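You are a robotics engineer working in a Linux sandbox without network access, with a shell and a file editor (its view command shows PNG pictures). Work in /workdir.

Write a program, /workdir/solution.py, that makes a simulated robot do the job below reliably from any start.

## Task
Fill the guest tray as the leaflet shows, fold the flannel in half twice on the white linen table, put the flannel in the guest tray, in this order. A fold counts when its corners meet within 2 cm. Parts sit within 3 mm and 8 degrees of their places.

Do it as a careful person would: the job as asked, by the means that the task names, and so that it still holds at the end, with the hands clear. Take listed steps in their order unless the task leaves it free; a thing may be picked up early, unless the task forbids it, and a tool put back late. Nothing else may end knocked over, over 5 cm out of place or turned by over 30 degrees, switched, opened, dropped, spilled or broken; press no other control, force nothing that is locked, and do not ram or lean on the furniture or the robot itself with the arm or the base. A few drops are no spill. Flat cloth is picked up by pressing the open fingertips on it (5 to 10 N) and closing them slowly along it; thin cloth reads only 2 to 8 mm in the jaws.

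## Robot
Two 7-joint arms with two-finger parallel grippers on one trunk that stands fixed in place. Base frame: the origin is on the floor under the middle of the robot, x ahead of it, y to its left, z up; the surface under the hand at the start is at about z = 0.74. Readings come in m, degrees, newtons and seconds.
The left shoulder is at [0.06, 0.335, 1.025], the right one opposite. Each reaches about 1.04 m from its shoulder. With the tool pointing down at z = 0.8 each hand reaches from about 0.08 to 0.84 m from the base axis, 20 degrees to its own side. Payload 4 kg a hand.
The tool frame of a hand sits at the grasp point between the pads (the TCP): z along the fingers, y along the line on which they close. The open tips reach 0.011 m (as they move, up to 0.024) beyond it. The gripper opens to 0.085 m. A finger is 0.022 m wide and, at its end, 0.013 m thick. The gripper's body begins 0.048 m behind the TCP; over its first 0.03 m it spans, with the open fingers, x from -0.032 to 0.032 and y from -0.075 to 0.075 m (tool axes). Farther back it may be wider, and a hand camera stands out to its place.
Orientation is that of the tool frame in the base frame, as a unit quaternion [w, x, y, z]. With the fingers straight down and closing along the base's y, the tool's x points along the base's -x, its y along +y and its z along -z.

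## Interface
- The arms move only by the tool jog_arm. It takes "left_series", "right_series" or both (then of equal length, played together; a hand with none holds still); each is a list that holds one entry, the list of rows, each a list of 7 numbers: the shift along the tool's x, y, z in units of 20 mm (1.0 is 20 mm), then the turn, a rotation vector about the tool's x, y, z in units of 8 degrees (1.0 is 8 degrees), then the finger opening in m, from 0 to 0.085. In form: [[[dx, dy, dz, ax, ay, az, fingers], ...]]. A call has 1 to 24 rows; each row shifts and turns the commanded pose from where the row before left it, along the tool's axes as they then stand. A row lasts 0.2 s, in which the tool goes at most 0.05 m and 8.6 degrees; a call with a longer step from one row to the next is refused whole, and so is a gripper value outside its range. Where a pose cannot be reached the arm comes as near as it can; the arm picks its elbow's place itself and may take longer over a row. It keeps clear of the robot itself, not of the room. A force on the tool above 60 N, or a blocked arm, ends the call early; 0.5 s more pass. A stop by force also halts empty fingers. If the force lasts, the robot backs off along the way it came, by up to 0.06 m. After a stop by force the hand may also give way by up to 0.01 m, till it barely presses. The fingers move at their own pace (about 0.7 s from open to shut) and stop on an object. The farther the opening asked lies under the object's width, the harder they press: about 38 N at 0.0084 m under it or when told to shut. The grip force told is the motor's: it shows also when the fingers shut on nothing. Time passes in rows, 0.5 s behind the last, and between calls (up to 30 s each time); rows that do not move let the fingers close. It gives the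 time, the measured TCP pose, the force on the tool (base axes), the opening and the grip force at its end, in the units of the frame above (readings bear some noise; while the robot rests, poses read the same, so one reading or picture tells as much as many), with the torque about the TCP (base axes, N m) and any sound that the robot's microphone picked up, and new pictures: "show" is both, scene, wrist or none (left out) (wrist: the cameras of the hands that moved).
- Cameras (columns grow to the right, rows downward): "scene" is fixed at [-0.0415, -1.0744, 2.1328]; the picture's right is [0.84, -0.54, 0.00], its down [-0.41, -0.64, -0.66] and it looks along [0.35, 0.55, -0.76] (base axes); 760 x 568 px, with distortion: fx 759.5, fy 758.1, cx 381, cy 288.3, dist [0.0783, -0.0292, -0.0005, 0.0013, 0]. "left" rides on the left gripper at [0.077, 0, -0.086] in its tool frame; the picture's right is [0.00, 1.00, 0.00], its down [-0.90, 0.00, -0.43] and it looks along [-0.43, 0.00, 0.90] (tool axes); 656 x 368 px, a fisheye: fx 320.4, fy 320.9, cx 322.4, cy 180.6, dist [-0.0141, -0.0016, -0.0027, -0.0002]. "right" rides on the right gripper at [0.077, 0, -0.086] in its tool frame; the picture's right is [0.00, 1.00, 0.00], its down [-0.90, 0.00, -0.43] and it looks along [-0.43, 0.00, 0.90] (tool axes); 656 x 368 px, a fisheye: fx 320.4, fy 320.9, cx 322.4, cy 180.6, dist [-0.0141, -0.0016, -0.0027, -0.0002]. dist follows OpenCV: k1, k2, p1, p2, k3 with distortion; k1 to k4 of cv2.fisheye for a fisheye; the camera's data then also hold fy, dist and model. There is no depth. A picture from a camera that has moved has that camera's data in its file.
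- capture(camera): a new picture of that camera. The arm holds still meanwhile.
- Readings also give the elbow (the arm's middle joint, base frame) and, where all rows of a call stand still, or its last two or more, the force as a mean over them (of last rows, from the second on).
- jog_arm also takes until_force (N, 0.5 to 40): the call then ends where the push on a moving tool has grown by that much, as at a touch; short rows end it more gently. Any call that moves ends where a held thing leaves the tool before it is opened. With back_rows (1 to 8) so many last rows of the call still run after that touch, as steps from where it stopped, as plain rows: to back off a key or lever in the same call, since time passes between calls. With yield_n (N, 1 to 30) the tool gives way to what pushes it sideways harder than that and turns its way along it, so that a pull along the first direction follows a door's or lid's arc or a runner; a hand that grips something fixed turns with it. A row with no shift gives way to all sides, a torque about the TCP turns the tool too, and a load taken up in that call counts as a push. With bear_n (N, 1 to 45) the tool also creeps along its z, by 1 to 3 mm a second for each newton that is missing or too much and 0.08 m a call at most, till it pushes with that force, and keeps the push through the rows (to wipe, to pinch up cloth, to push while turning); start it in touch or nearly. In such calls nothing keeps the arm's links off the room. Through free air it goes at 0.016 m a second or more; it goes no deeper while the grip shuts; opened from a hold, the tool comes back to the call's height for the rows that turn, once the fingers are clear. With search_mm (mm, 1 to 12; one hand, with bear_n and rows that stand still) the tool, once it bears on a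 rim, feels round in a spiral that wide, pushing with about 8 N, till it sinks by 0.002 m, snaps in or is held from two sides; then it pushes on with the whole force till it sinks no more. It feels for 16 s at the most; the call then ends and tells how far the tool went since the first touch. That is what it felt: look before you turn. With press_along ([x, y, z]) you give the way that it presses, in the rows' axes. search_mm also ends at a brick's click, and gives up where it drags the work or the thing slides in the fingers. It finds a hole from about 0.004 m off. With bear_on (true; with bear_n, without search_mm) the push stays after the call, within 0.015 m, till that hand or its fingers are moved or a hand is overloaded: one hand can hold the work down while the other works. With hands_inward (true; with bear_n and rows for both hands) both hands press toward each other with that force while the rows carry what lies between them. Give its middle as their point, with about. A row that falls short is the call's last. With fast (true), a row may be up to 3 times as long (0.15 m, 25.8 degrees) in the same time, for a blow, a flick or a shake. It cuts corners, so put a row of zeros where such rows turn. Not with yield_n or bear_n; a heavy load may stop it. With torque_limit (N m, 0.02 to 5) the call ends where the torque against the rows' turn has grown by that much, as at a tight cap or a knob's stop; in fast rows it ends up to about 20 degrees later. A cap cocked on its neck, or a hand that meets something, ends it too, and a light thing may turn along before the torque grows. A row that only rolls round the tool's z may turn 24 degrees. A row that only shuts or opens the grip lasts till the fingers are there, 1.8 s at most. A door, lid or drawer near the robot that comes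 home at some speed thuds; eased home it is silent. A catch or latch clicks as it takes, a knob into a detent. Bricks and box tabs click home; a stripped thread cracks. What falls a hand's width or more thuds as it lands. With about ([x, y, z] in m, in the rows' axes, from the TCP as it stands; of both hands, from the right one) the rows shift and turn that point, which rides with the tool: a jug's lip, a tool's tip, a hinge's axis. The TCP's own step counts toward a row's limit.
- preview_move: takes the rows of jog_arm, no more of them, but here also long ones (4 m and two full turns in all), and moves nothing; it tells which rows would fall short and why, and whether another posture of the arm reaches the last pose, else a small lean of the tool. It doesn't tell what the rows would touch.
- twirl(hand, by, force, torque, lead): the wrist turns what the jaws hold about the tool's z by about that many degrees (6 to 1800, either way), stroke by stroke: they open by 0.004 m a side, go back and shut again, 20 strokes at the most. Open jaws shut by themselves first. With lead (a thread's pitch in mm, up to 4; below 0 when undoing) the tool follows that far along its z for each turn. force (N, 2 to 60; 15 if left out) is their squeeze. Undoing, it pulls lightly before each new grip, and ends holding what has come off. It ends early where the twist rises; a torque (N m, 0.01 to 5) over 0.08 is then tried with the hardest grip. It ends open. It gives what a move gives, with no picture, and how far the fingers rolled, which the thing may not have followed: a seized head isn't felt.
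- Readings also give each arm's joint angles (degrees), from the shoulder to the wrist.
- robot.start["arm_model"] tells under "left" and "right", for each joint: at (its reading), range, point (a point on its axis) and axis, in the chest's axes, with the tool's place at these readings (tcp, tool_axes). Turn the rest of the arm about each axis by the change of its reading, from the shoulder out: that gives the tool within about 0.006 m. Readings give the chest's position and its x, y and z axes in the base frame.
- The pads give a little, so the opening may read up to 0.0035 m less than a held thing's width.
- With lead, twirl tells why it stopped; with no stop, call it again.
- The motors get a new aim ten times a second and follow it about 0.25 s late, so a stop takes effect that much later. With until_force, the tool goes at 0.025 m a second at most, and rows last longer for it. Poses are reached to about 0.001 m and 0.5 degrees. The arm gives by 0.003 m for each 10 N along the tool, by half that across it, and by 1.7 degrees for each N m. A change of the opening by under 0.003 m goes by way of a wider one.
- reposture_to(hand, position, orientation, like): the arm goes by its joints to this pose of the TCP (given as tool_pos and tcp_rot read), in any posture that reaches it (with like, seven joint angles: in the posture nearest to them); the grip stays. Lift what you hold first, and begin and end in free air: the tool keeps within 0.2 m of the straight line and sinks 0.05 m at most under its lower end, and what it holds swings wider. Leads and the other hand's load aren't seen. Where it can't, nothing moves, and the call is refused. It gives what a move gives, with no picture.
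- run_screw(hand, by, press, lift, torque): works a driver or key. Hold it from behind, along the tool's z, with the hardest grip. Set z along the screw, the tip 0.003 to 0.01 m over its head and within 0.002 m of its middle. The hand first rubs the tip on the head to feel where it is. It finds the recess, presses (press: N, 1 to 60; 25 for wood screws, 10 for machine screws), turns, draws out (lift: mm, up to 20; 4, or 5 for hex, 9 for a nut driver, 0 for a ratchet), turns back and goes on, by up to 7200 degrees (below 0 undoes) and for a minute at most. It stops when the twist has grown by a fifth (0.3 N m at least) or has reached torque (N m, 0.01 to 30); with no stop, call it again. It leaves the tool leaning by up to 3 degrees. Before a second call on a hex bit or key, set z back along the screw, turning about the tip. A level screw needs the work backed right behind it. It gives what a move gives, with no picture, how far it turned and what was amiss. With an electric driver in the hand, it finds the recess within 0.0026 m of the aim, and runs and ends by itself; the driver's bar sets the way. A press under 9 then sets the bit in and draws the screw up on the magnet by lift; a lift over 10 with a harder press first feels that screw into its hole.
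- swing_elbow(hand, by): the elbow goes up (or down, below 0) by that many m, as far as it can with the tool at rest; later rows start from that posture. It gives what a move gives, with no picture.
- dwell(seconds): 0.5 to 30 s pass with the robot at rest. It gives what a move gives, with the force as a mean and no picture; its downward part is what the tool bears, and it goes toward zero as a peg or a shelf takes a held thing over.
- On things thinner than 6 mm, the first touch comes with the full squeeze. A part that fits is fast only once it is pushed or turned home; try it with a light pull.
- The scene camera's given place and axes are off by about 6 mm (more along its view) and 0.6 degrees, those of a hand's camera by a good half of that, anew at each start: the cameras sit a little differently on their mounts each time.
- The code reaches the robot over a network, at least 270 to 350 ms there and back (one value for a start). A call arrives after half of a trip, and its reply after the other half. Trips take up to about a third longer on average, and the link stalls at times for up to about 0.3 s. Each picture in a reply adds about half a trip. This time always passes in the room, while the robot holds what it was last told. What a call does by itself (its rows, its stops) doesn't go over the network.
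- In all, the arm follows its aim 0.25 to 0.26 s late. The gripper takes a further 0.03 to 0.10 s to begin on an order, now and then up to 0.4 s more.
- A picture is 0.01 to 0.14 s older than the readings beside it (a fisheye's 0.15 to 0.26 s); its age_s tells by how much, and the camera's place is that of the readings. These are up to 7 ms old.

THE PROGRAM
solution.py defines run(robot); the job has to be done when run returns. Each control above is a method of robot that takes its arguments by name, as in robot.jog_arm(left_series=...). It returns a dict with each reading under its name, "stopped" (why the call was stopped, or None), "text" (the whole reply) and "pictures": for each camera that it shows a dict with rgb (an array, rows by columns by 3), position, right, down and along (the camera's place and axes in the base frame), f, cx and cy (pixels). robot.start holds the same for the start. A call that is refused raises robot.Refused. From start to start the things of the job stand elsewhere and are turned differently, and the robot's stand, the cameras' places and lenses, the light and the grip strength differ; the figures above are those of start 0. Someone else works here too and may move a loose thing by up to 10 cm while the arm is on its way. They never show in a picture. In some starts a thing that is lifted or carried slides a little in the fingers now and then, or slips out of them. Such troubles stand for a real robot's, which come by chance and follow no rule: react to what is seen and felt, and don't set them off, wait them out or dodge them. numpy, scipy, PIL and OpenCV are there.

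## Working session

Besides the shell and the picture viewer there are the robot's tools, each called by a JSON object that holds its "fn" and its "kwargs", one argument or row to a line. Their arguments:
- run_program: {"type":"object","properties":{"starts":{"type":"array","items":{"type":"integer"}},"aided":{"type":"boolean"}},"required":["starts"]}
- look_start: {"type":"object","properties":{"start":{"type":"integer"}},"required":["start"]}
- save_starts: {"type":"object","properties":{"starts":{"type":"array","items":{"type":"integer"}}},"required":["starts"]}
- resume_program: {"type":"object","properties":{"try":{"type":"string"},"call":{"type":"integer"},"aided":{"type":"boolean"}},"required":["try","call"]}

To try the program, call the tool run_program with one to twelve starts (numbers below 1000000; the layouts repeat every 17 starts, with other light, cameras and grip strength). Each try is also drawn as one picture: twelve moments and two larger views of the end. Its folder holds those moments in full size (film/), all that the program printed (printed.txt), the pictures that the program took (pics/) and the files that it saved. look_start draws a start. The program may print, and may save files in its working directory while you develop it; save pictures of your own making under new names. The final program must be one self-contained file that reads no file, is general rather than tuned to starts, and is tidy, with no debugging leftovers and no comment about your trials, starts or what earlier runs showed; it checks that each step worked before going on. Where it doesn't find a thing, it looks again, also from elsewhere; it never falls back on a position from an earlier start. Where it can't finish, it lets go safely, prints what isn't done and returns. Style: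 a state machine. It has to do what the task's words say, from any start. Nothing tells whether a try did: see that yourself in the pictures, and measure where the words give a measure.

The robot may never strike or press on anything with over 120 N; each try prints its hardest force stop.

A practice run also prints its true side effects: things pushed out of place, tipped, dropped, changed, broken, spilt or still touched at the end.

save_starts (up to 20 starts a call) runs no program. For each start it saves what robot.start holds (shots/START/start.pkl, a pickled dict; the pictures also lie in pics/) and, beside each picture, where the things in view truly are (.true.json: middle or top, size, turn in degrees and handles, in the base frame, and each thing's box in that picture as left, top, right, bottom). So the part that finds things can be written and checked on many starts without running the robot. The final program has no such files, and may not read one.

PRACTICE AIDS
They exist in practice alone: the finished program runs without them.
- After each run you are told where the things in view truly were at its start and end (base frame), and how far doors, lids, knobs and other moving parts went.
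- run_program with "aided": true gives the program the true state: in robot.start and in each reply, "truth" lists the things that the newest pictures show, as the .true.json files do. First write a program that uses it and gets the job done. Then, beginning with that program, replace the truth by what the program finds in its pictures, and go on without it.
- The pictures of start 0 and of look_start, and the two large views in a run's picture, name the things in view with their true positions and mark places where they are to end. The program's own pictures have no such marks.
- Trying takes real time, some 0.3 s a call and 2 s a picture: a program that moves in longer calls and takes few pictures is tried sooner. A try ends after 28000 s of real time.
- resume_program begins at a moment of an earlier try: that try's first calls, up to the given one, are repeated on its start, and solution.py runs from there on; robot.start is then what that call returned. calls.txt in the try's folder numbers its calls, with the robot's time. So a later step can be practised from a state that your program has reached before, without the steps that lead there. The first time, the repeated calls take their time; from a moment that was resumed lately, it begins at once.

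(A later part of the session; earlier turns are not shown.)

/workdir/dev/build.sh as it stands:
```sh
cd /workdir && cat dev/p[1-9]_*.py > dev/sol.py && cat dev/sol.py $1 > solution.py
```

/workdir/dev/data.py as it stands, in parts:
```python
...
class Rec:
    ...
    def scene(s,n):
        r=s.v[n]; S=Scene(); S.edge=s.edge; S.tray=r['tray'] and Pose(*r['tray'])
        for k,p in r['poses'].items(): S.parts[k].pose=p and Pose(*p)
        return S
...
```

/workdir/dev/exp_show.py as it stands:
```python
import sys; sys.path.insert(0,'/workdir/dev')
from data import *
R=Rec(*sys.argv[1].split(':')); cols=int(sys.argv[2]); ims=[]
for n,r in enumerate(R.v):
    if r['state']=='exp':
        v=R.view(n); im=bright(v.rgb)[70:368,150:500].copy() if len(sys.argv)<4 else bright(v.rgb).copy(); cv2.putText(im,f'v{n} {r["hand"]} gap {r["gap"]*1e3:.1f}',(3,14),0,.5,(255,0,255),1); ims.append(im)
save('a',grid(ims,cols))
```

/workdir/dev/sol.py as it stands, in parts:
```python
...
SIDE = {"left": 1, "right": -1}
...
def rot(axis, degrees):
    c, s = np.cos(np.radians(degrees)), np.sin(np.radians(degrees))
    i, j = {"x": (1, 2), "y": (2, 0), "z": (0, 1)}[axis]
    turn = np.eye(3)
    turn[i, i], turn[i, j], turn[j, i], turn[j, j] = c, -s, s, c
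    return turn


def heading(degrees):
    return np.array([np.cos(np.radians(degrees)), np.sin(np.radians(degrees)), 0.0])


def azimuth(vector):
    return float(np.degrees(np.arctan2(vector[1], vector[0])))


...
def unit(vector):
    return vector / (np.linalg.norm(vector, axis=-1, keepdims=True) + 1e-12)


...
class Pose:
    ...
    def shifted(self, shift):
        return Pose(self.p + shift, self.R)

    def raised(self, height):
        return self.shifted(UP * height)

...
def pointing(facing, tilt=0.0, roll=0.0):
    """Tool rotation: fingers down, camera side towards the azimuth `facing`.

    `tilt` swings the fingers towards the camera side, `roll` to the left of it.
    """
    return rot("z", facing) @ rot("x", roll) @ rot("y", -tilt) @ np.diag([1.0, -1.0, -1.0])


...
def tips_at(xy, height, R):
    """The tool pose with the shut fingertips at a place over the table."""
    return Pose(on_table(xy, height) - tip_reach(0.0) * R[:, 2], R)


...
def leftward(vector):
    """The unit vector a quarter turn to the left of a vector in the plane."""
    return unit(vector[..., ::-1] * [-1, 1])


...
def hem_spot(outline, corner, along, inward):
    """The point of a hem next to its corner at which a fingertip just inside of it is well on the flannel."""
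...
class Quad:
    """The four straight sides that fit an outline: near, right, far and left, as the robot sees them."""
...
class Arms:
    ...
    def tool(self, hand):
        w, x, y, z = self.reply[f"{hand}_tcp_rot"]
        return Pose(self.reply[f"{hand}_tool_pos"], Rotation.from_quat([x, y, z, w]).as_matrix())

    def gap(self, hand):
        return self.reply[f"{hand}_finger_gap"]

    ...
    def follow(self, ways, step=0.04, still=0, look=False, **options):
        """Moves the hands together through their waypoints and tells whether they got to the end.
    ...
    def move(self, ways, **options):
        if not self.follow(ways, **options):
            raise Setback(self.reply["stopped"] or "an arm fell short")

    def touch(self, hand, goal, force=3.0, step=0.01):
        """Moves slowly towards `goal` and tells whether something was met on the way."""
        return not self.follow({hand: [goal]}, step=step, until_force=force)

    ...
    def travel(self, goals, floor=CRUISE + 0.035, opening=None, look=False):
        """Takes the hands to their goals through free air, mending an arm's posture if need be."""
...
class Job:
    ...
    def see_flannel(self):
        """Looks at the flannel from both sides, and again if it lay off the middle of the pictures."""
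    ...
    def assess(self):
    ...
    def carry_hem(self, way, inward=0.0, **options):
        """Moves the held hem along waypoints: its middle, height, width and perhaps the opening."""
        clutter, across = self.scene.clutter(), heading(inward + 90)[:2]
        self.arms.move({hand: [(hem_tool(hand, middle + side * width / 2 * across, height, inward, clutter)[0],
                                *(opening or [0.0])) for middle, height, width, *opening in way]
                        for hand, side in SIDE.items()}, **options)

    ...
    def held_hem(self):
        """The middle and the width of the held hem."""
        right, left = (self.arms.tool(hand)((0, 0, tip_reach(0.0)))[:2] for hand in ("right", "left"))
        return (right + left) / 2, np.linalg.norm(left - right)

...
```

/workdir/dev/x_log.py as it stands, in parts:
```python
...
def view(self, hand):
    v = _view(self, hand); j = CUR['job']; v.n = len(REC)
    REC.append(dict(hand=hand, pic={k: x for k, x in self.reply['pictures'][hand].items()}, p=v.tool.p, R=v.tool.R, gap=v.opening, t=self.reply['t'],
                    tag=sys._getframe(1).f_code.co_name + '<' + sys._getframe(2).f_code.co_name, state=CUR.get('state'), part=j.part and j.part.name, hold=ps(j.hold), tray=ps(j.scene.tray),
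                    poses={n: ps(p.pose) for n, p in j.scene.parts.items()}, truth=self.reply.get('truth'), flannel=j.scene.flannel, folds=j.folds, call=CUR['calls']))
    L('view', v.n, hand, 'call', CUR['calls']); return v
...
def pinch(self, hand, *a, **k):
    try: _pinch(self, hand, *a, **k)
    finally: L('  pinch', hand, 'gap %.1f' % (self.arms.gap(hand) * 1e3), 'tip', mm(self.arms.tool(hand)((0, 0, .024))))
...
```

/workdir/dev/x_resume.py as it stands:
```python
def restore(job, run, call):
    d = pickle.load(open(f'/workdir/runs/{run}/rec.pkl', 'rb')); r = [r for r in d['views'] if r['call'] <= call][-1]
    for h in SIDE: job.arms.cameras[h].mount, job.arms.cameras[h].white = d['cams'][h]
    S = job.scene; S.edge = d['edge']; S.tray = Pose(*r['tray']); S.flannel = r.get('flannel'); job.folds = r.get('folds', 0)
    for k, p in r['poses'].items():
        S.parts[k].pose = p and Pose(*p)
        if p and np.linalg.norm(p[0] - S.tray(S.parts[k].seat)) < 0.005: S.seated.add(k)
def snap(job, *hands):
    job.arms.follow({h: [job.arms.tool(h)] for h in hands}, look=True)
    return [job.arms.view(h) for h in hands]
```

View /workdir/tmp/a.png

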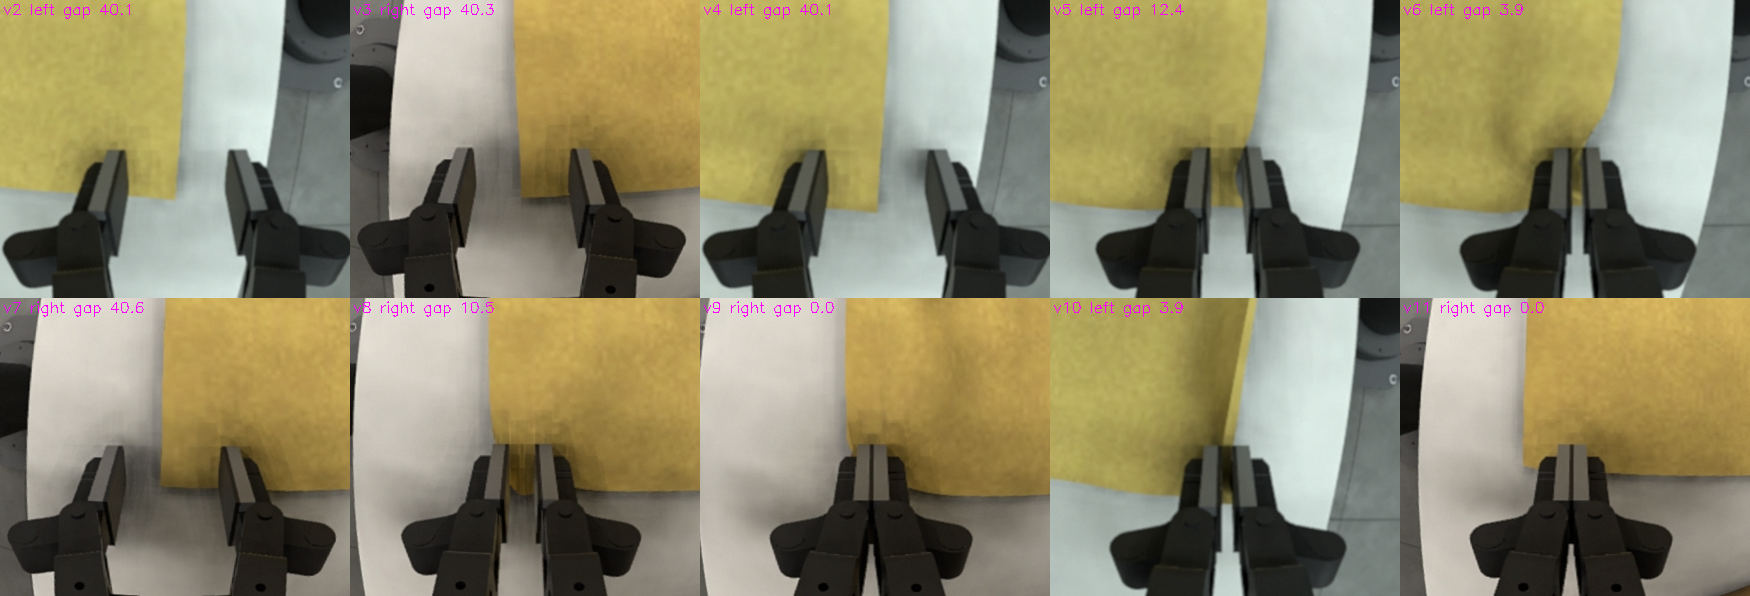

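```bash
cd /workdir && cat > dev/x_try.py <<'E'
def dev_run(job):
    restore(job, '027_start8', 40); arms = job.arms
    for k, (lean, tilt, bite, op, force, both) in enumerate([(7, 20, .02, .04, 7, 0), (0, 8, .02, .04, 7, 0), (0, 20, .02, .04, 7, 1), (7, 20, .02, .04, 7, 1), (0, 20, .042, .035, 8, 0), (7, 10, .025, .04, 8, 0),
                                                             (12, 20, .025, .04, 8, 0), (0, 20, .03, .045, 8, 0), (7, 20, .025, .04, 8, 0), (0, 10, .042, .035, 8, 0)]):
        job.see_flannel(); q = Quad(job.scene.flannel)
        near_left, near_right, far_right, far_left = q.corners
        corners = {"left": near_left, "right": near_right}
        across = unit(corners["left"] - corners["right"]); inward = -leftward(across)
        tools = {h: tips_at(hem_spot(job.scene.flannel, c, -SIDE[h] * across, inward) + (bite - op / 2) * inward, 0, rot('z', azimuth(inward)) @ rot('y', -lean) @ pointing(-90 * SIDE[h], tilt)) for h, c in corners.items()}
        CUR['state'] = 'x'
        arms.travel({hand: tool.raised(0.06) for hand, tool in tools.items()}, opening=op)
        arms.move({hand: [tool.raised(0.02)] for hand, tool in tools.items()})
        drift = op / 2 * np.r_[inward, 0]; steps = np.linspace(0, 1, 11)
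        for hs in ([list(SIDE)] if both else [[h] for h in SIDE]):
            for h in hs: arms.touch(h, tools[h].raised(-0.015), 2.5)
            T = {h: arms.tool(h) for h in hs}
            arms.follow({h: [(t, op)] + [(t.shifted(s * drift), op * (1 - s)) for s in steps] for h, t in T.items()}, still=3, bear_n=force, **({} if both else dict(press_along=(-T[hs[0]].R[2]).tolist())))
        g = [arms.gap(h) for h in SIDE]; CUR['state'] = 'exp'
        arms.follow({h: [arms.tool(h).raised(.035)] for h in SIDE}, step=.015); snap(job, 'left', 'right')
        print((lean, tilt, bite, op, force, both), 'gaps', g, [arms.gap(h) for h in SIDE], 'near', q.corners[:2].round(3).tolist())
        arms.follow({h: [t.shifted(-drift * .1).raised(.012)] + [(t.shifted(-drift * s).raised(.012), o) for s, o in ((.5, .03), (1, .06))] + [(t.shifted(-drift).raised(.06), .06)] for h, t in tools.items() for t in [t.shifted(drift)]}, step=.01)
E
sh dev/build.sh "dev/x_log.py dev/x_resume.py dev/x_try.py"
```

```text
(no output)
```

{"fn": "resume_program", "kwargs": {
  "try": "027_start8",
  "call": 40,
  "aided": true
}}

```text
start 8: the program ran to its end; ended at 389 s after 98 calls; force stops 0; side effects: none; picture: runs/029_start8/film.png
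truly, at the start (base frame, m): guest tray middle [0.605, -0.124, 0.754], turned -72.0 degrees; guest soap dish middle [0.546, -0.336, 0.753], turned -160.0 degrees; guest soap middle [0.424, -0.413, 0.751], turned -66.0 degrees; rinsing tumbler middle [0.533, -0.446, 0.783], turned 99.0 degrees; cotton pad jar middle [0.413, -0.558, 0.763], turned 98.0 degrees; jar lid middle [0.834, -0.325, 0.755], turned -29.0 degrees; small shampoo bottle middle [0.353, -0.473, 0.78], turned 103.0 degrees; small conditioner bottle middle [0.667, -0.425, 0.78], turned 94.0 degrees; small lotion bottle middle [0.4, -0.347, 0.78], turned -89.0 degrees; flannel middle [0.503, 0.083, 0.757]; white linen table top [0.685, -0.05, 0.74], turned 90.0 degrees; guest tray top [0.528, -0.149, 0.746], turned -72.0 degrees
truly, at the end (base frame, m): guest tray middle [0.605, -0.124, 0.754], turned -72.0 degrees; jar lid middle [0.834, -0.325, 0.755], turned -29.0 degrees; small conditioner bottle middle [0.667, -0.425, 0.78], turned 94.0 degrees; flannel middle [0.489, 0.196, 0.743]; white linen table top [0.685, -0.05, 0.74], turned 90.0 degrees
(7, 20, 0.02, 0.04, 7, 0) gaps [0.0023, 0.0027] [0.002, 0.0027] near [[0.366, 0.294], [0.395, 0.033]]
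(0, 8, 0.02, 0.04, 7, 0) gaps [0.0021, 0.0036] [0.0021, 0.0031] near [[0.367, 0.295], [0.395, 0.035]]
(0, 20, 0.02, 0.04, 7, 1) gaps [0.0023, 0.0034] [0.0023, 0.0034] near [[0.367, 0.297], [0.393, 0.038]]
(7, 20, 0.02, 0.04, 7, 1) gaps [0.0025, 0.0041] [0.0025, 0.0035] near [[0.369, 0.299], [0.391, 0.038]]
(0, 20, 0.042, 0.035, 8, 0) gaps [0.0041, 0.005] [0.0041, 0.005] near [[0.369, 0.3], [0.391, 0.039]]
(7, 10, 0.025, 0.04, 8, 0) gaps [0.0037, 0.0037] [0.0037, 0.0037] near [[0.365, 0.303], [0.382, 0.042]]
(12, 20, 0.025, 0.04, 8, 0) gaps [0.002, 0.0029] [0.002, 0.0029] near [[0.364, 0.305], [0.384, 0.044]]
(0, 20, 0.03, 0.045, 8, 0) gaps [0.0041, 0.0033] [0.0041, 0.0033] near [[0.365, 0.307], [0.384, 0.047]]
(7, 20, 0.025, 0.04, 8, 0) gaps [0.0029, 0.0033] [0.0029, 0.0033] near [[0.362, 0.308], [0.384, 0.048]]
(0, 10, 0.042, 0.035, 8, 0) gaps [0.0039, 0.0047] [0.0039, 0.0047] near [[0.355, 0.315], [0.379, 0.052]]
```

```bash
cd /workdir && sed -i 's/\[70:368,150:500\]/[120:330,200:450]/' dev/exp_show.py && python3 dev/exp_show.py 029:8 6
```

```text
(no output)
```

View /workdir/tmp/a.png

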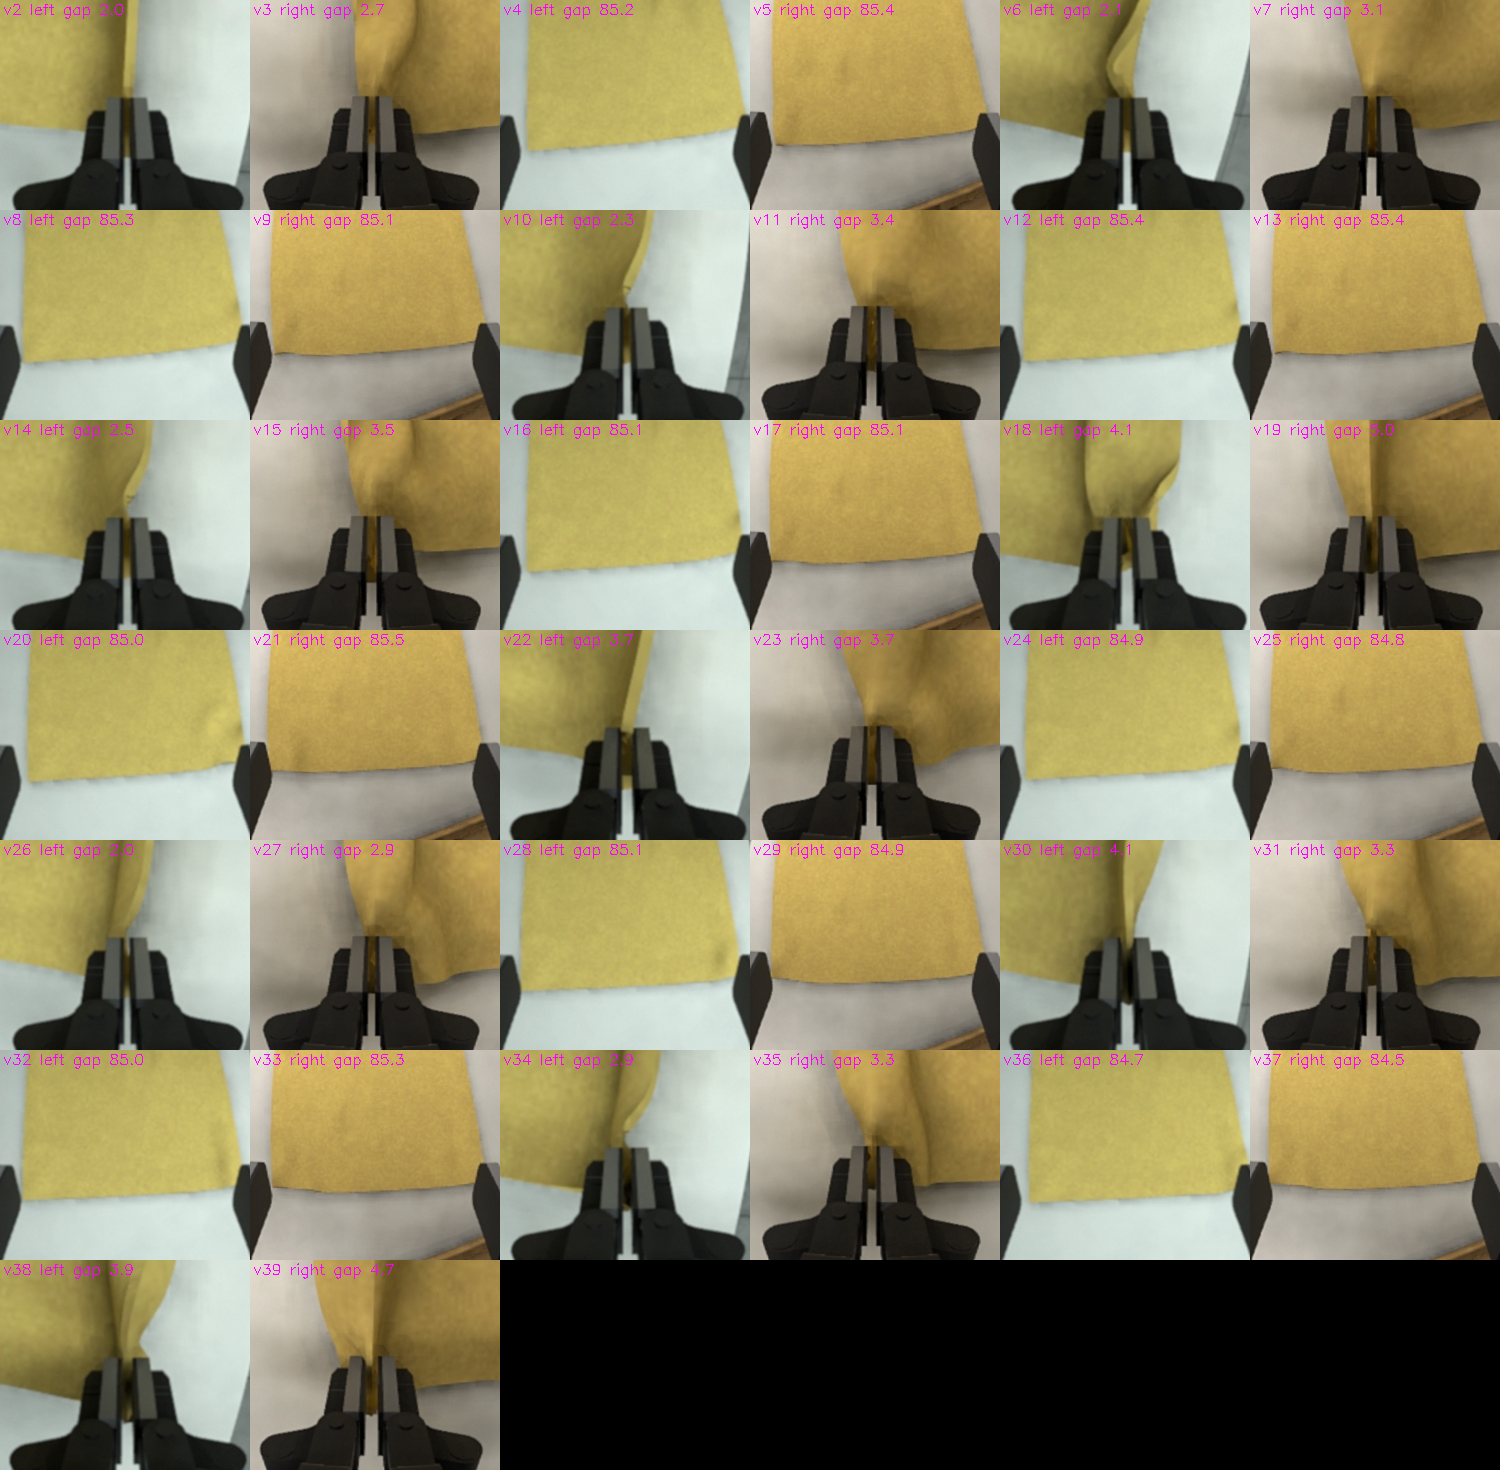

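```bash
cd /workdir
cat > dev/x_try.py <<'E'
def grab(job, corners, sign, lean, bite, op, force, inset=.018):
    arms = job.arms
    across = unit(corners["left"] - corners["right"]); inward = -leftward(across)
    tools = {h: tips_at(c - SIDE[h] * inset * across + sign * (bite - op / 2) * inward, 0, rot('z', azimuth(inward)) @ rot('y', -lean) @ pointing(-90 * SIDE[h], 15)) for h, c in corners.items()}
    arms.travel({hand: tool.raised(0.06) for hand, tool in tools.items()}, opening=op)
    arms.move({hand: [tool.raised(0.025)] for hand, tool in tools.items()})
    for h, t in tools.items(): job.pinch(h, t, op, force, sign * op / 2 * np.r_[inward, 0])
def let(job, end, h, width, inward, sign, kind):
    ahead = heading(inward)[:2] * sign
    job.carry_hem([(end, h, width, .016)], inward, still=1)
    way = {0: ((0.012, 0, 0.04), (0.022, 0, 0.06), (0.03, 0.01, 0.06), (0.03, 0.05, 0.06)), 1: ((0.007, 0, 0.03), (0.045, 0.006, 0.03), (0.045, 0.05, 0.03))}[kind]
    job.carry_hem([(end + on * ahead, h + up, width, o) for on, up, o in way], inward, step=.01)
def dev_run(job):
    restore(job, '027_start8', 40); arms = job.arms
    for k, (lean, bite, op, kind) in enumerate([(7, .02, .04, 0), (7, .02, .04, 1), (0, .04, .034, 1), (7, .016, .04, 0), (7, .025, .04, 1), (7, .02, .04, 0)]):
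        job.folds = 0; CUR['state'] = 'assess'; job.assess(); nl, nr, fr, fl = job.quad.corners; CUR['state'] = 'x'
        grab(job, {"left": nl, "right": nr}, 1, lean, bite, op, 7); g = [arms.gap(h) for h in SIDE]
        near, far = (nl + nr) / 2, (fl + fr) / 2
        width, inward = job.held_hem()[1], azimuth(leftward(fr - fl)); ahead = heading(inward)[:2]
        job.carry_hem([(near + share * (far - near), height, width) for share, height in ((0.094 + bite, 0.034), (0.26, 0.074), (0.49, 0.089), (0.72, 0.074), (0.84, 0.039))], inward, step=0.02)
        end = far - (bite - .006) * ahead
        job.carry_hem([(end, 0.016, width)], inward, step=0.01, look=True); CUR['state'] = 'exp'; [arms.view(h) for h in SIDE]
        print((lean, bite, op, kind), g, [arms.gap(h) for h in SIDE])
        let(job, end, .016, width, inward, 1, kind)
        job.scene.flannel = np.array([near + .75 * (far - near)]); job.folds = 1; CUR['state'] = 'assess'; job.assess(); CUR['state'] = 'x'
        nl, nr, fr, fl = job.quad.corners
        grab(job, {"left": fl, "right": fr}, -1, 0, .046, .03, 7, .022); print('   unfold', [arms.gap(h) for h in SIDE])
        width = job.held_hem()[1]
        job.carry_hem([(far + share * (near - far), height, width) for share, height in ((0.2, 0.04), (0.35, 0.07), (0.5, 0.08), (0.7, 0.06), (0.8, 0.035), (.84, .014))], inward, step=0.02)
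        let(job, far + .84 * (near - far), .014, width, inward, -1, 1)
        job.scene.flannel = np.array([(near + far) / 2])
E
sh dev/build.sh "dev/x_log.py dev/x_resume.py dev/x_try.py"
```

```text
(no output)
```

{"fn": "resume_program", "kwargs": {
  "try": "027_start8",
  "call": 40,
  "aided": true
}}

```text
start 8: the program crashed; ended at 365 s after 80 calls; force stops 0; side effects: guest flannel is still touched; picture: runs/030_start8/film.png
truly, at the start (base frame, m): guest tray middle [0.605, -0.124, 0.754], turned -72.0 degrees; guest soap dish middle [0.546, -0.336, 0.753], turned -160.0 degrees; guest soap middle [0.424, -0.413, 0.751], turned -66.0 degrees; rinsing tumbler middle [0.533, -0.446, 0.783], turned 99.0 degrees; cotton pad jar middle [0.413, -0.558, 0.763], turned 98.0 degrees; jar lid middle [0.834, -0.325, 0.755], turned -29.0 degrees; small shampoo bottle middle [0.353, -0.473, 0.78], turned 103.0 degrees; small conditioner bottle middle [0.667, -0.425, 0.78], turned 94.0 degrees; small lotion bottle middle [0.4, -0.347, 0.78], turned -89.0 degrees; flannel middle [0.503, 0.083, 0.757]; white linen table top [0.685, -0.05, 0.74], turned 90.0 degrees; guest tray top [0.528, -0.149, 0.746], turned -72.0 degrees
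truly, at the end (base frame, m): guest tray middle [0.605, -0.124, 0.754], turned -72.0 degrees; guest soap dish middle [0.546, -0.336, 0.753], turned -160.0 degrees; guest soap middle [0.424, -0.413, 0.751], turned -66.0 degrees; rinsing tumbler middle [0.533, -0.446, 0.783], turned 99.0 degrees; cotton pad jar middle [0.413, -0.558, 0.763], turned 98.0 degrees; jar lid middle [0.834, -0.325, 0.755], turned -29.0 degrees; small shampoo bottle middle [0.353, -0.473, 0.78], turned 103.0 degrees; small conditioner bottle middle [0.667, -0.425, 0.78], turned 94.0 degrees; small lotion bottle middle [0.4, -0.347, 0.78], turned -89.0 degrees; flannel middle [0.455, 0.226, 0.749]; white linen table top [0.685, -0.05, 0.74], turned 90.0 degrees; guest tray top [0.528, -0.149, 0.746], turned -72.0 degrees; guest tray leaflet middle [0.928, -0.029, 0.873], turned -90.0 degrees
quad 0 [0.51  0.176] [0.263 0.256 0.262 0.265] yaw 5.5 blunt 0.011 ragged 0.011
(7, 0.02, 0.04, 0) [0.0027, 0.0028] [0.0022, 0.0028]
quad 1 [0.576 0.182] [0.267 0.127 0.262 0.136] yaw 5.3 blunt 0.006 ragged 0.005
   unfold [0.0044, 0.0044]
quad 0 [0.505 0.177] [0.253 0.26  0.269 0.265] yaw 3.5 blunt 0.009 ragged 0.008
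(7, 0.02, 0.04, 1) [0.0022, 0.006] [0.0022, 0.0023]
quad 1 [0.577 0.183] [0.268 0.132 0.264 0.134] yaw 3.4 blunt 0.003 ragged 0.002
   unfold [0.0041, 0.007]
quad 0 [0.505 0.178] [0.26  0.261 0.266 0.265] yaw 2.8 blunt 0.005 ragged 0.003
(0, 0.04, 0.034, 1) [0.0038, 0.0032] [0.0038, 0.0032]
quad 1 [0.602 0.197] [0.268 0.114 0.261 0.113] yaw -0.6 blunt 0.003 ragged 0.002
   unfold [0.0055, 0.005]
quad 0 [0.43  0.194] [0.255 0.199 0.274 0.067] yaw 25.3 blunt 0.017 ragged 0.011
(7, 0.016, 0.04, 0) [0.0033, 0.0071] [0.0033, 0.0061]
quad 1 [0.46  0.224] [0.157 0.303 0.111 0.246] yaw -53.3 blunt 0.042 ragged 0.021
Traceback (most recent call last):
  File "solution.py", line 1561, in run
    try: globals().get('dev_run', Job.run)(j)
         ~~~~~~~~~~~~~~~~~~~~~~~~~~~~~~~~~^^^
  File "solution.py", line 1601, in dev_run
    grab(job, {"left": fl, "right": fr}, -1, 0, .046, .03, 7, .022); print('   unfold', [arms.gap(h) for h in SIDE])
    ~~~~^^^^^^^^^^^^^^^^^^^^^^^^^^^^^^^^^^^^^^^^^^^^^^^^^^^^^^^^^^^
  File "solution.py", line 1580, in grab
    arms.move({hand: [tool.raised(0.025)] for hand, tool in tools.items()})
    ~~~~~~~~~^^^^^^^^^^^^^^^^^^^^^^^^^^^^^^^^^^^^^^^^^^^^^^^^^^^^^^^^^^^^^^
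  File "solution.py", line 1047, in move
    raise Setback(self.reply["stopped"] or "an arm fell short")
<run_path>.Setback: an arm fell short
```

```bash
cd /workdir && python3 dev/cloth_show.py 030:8
```

```text
(no output)
```

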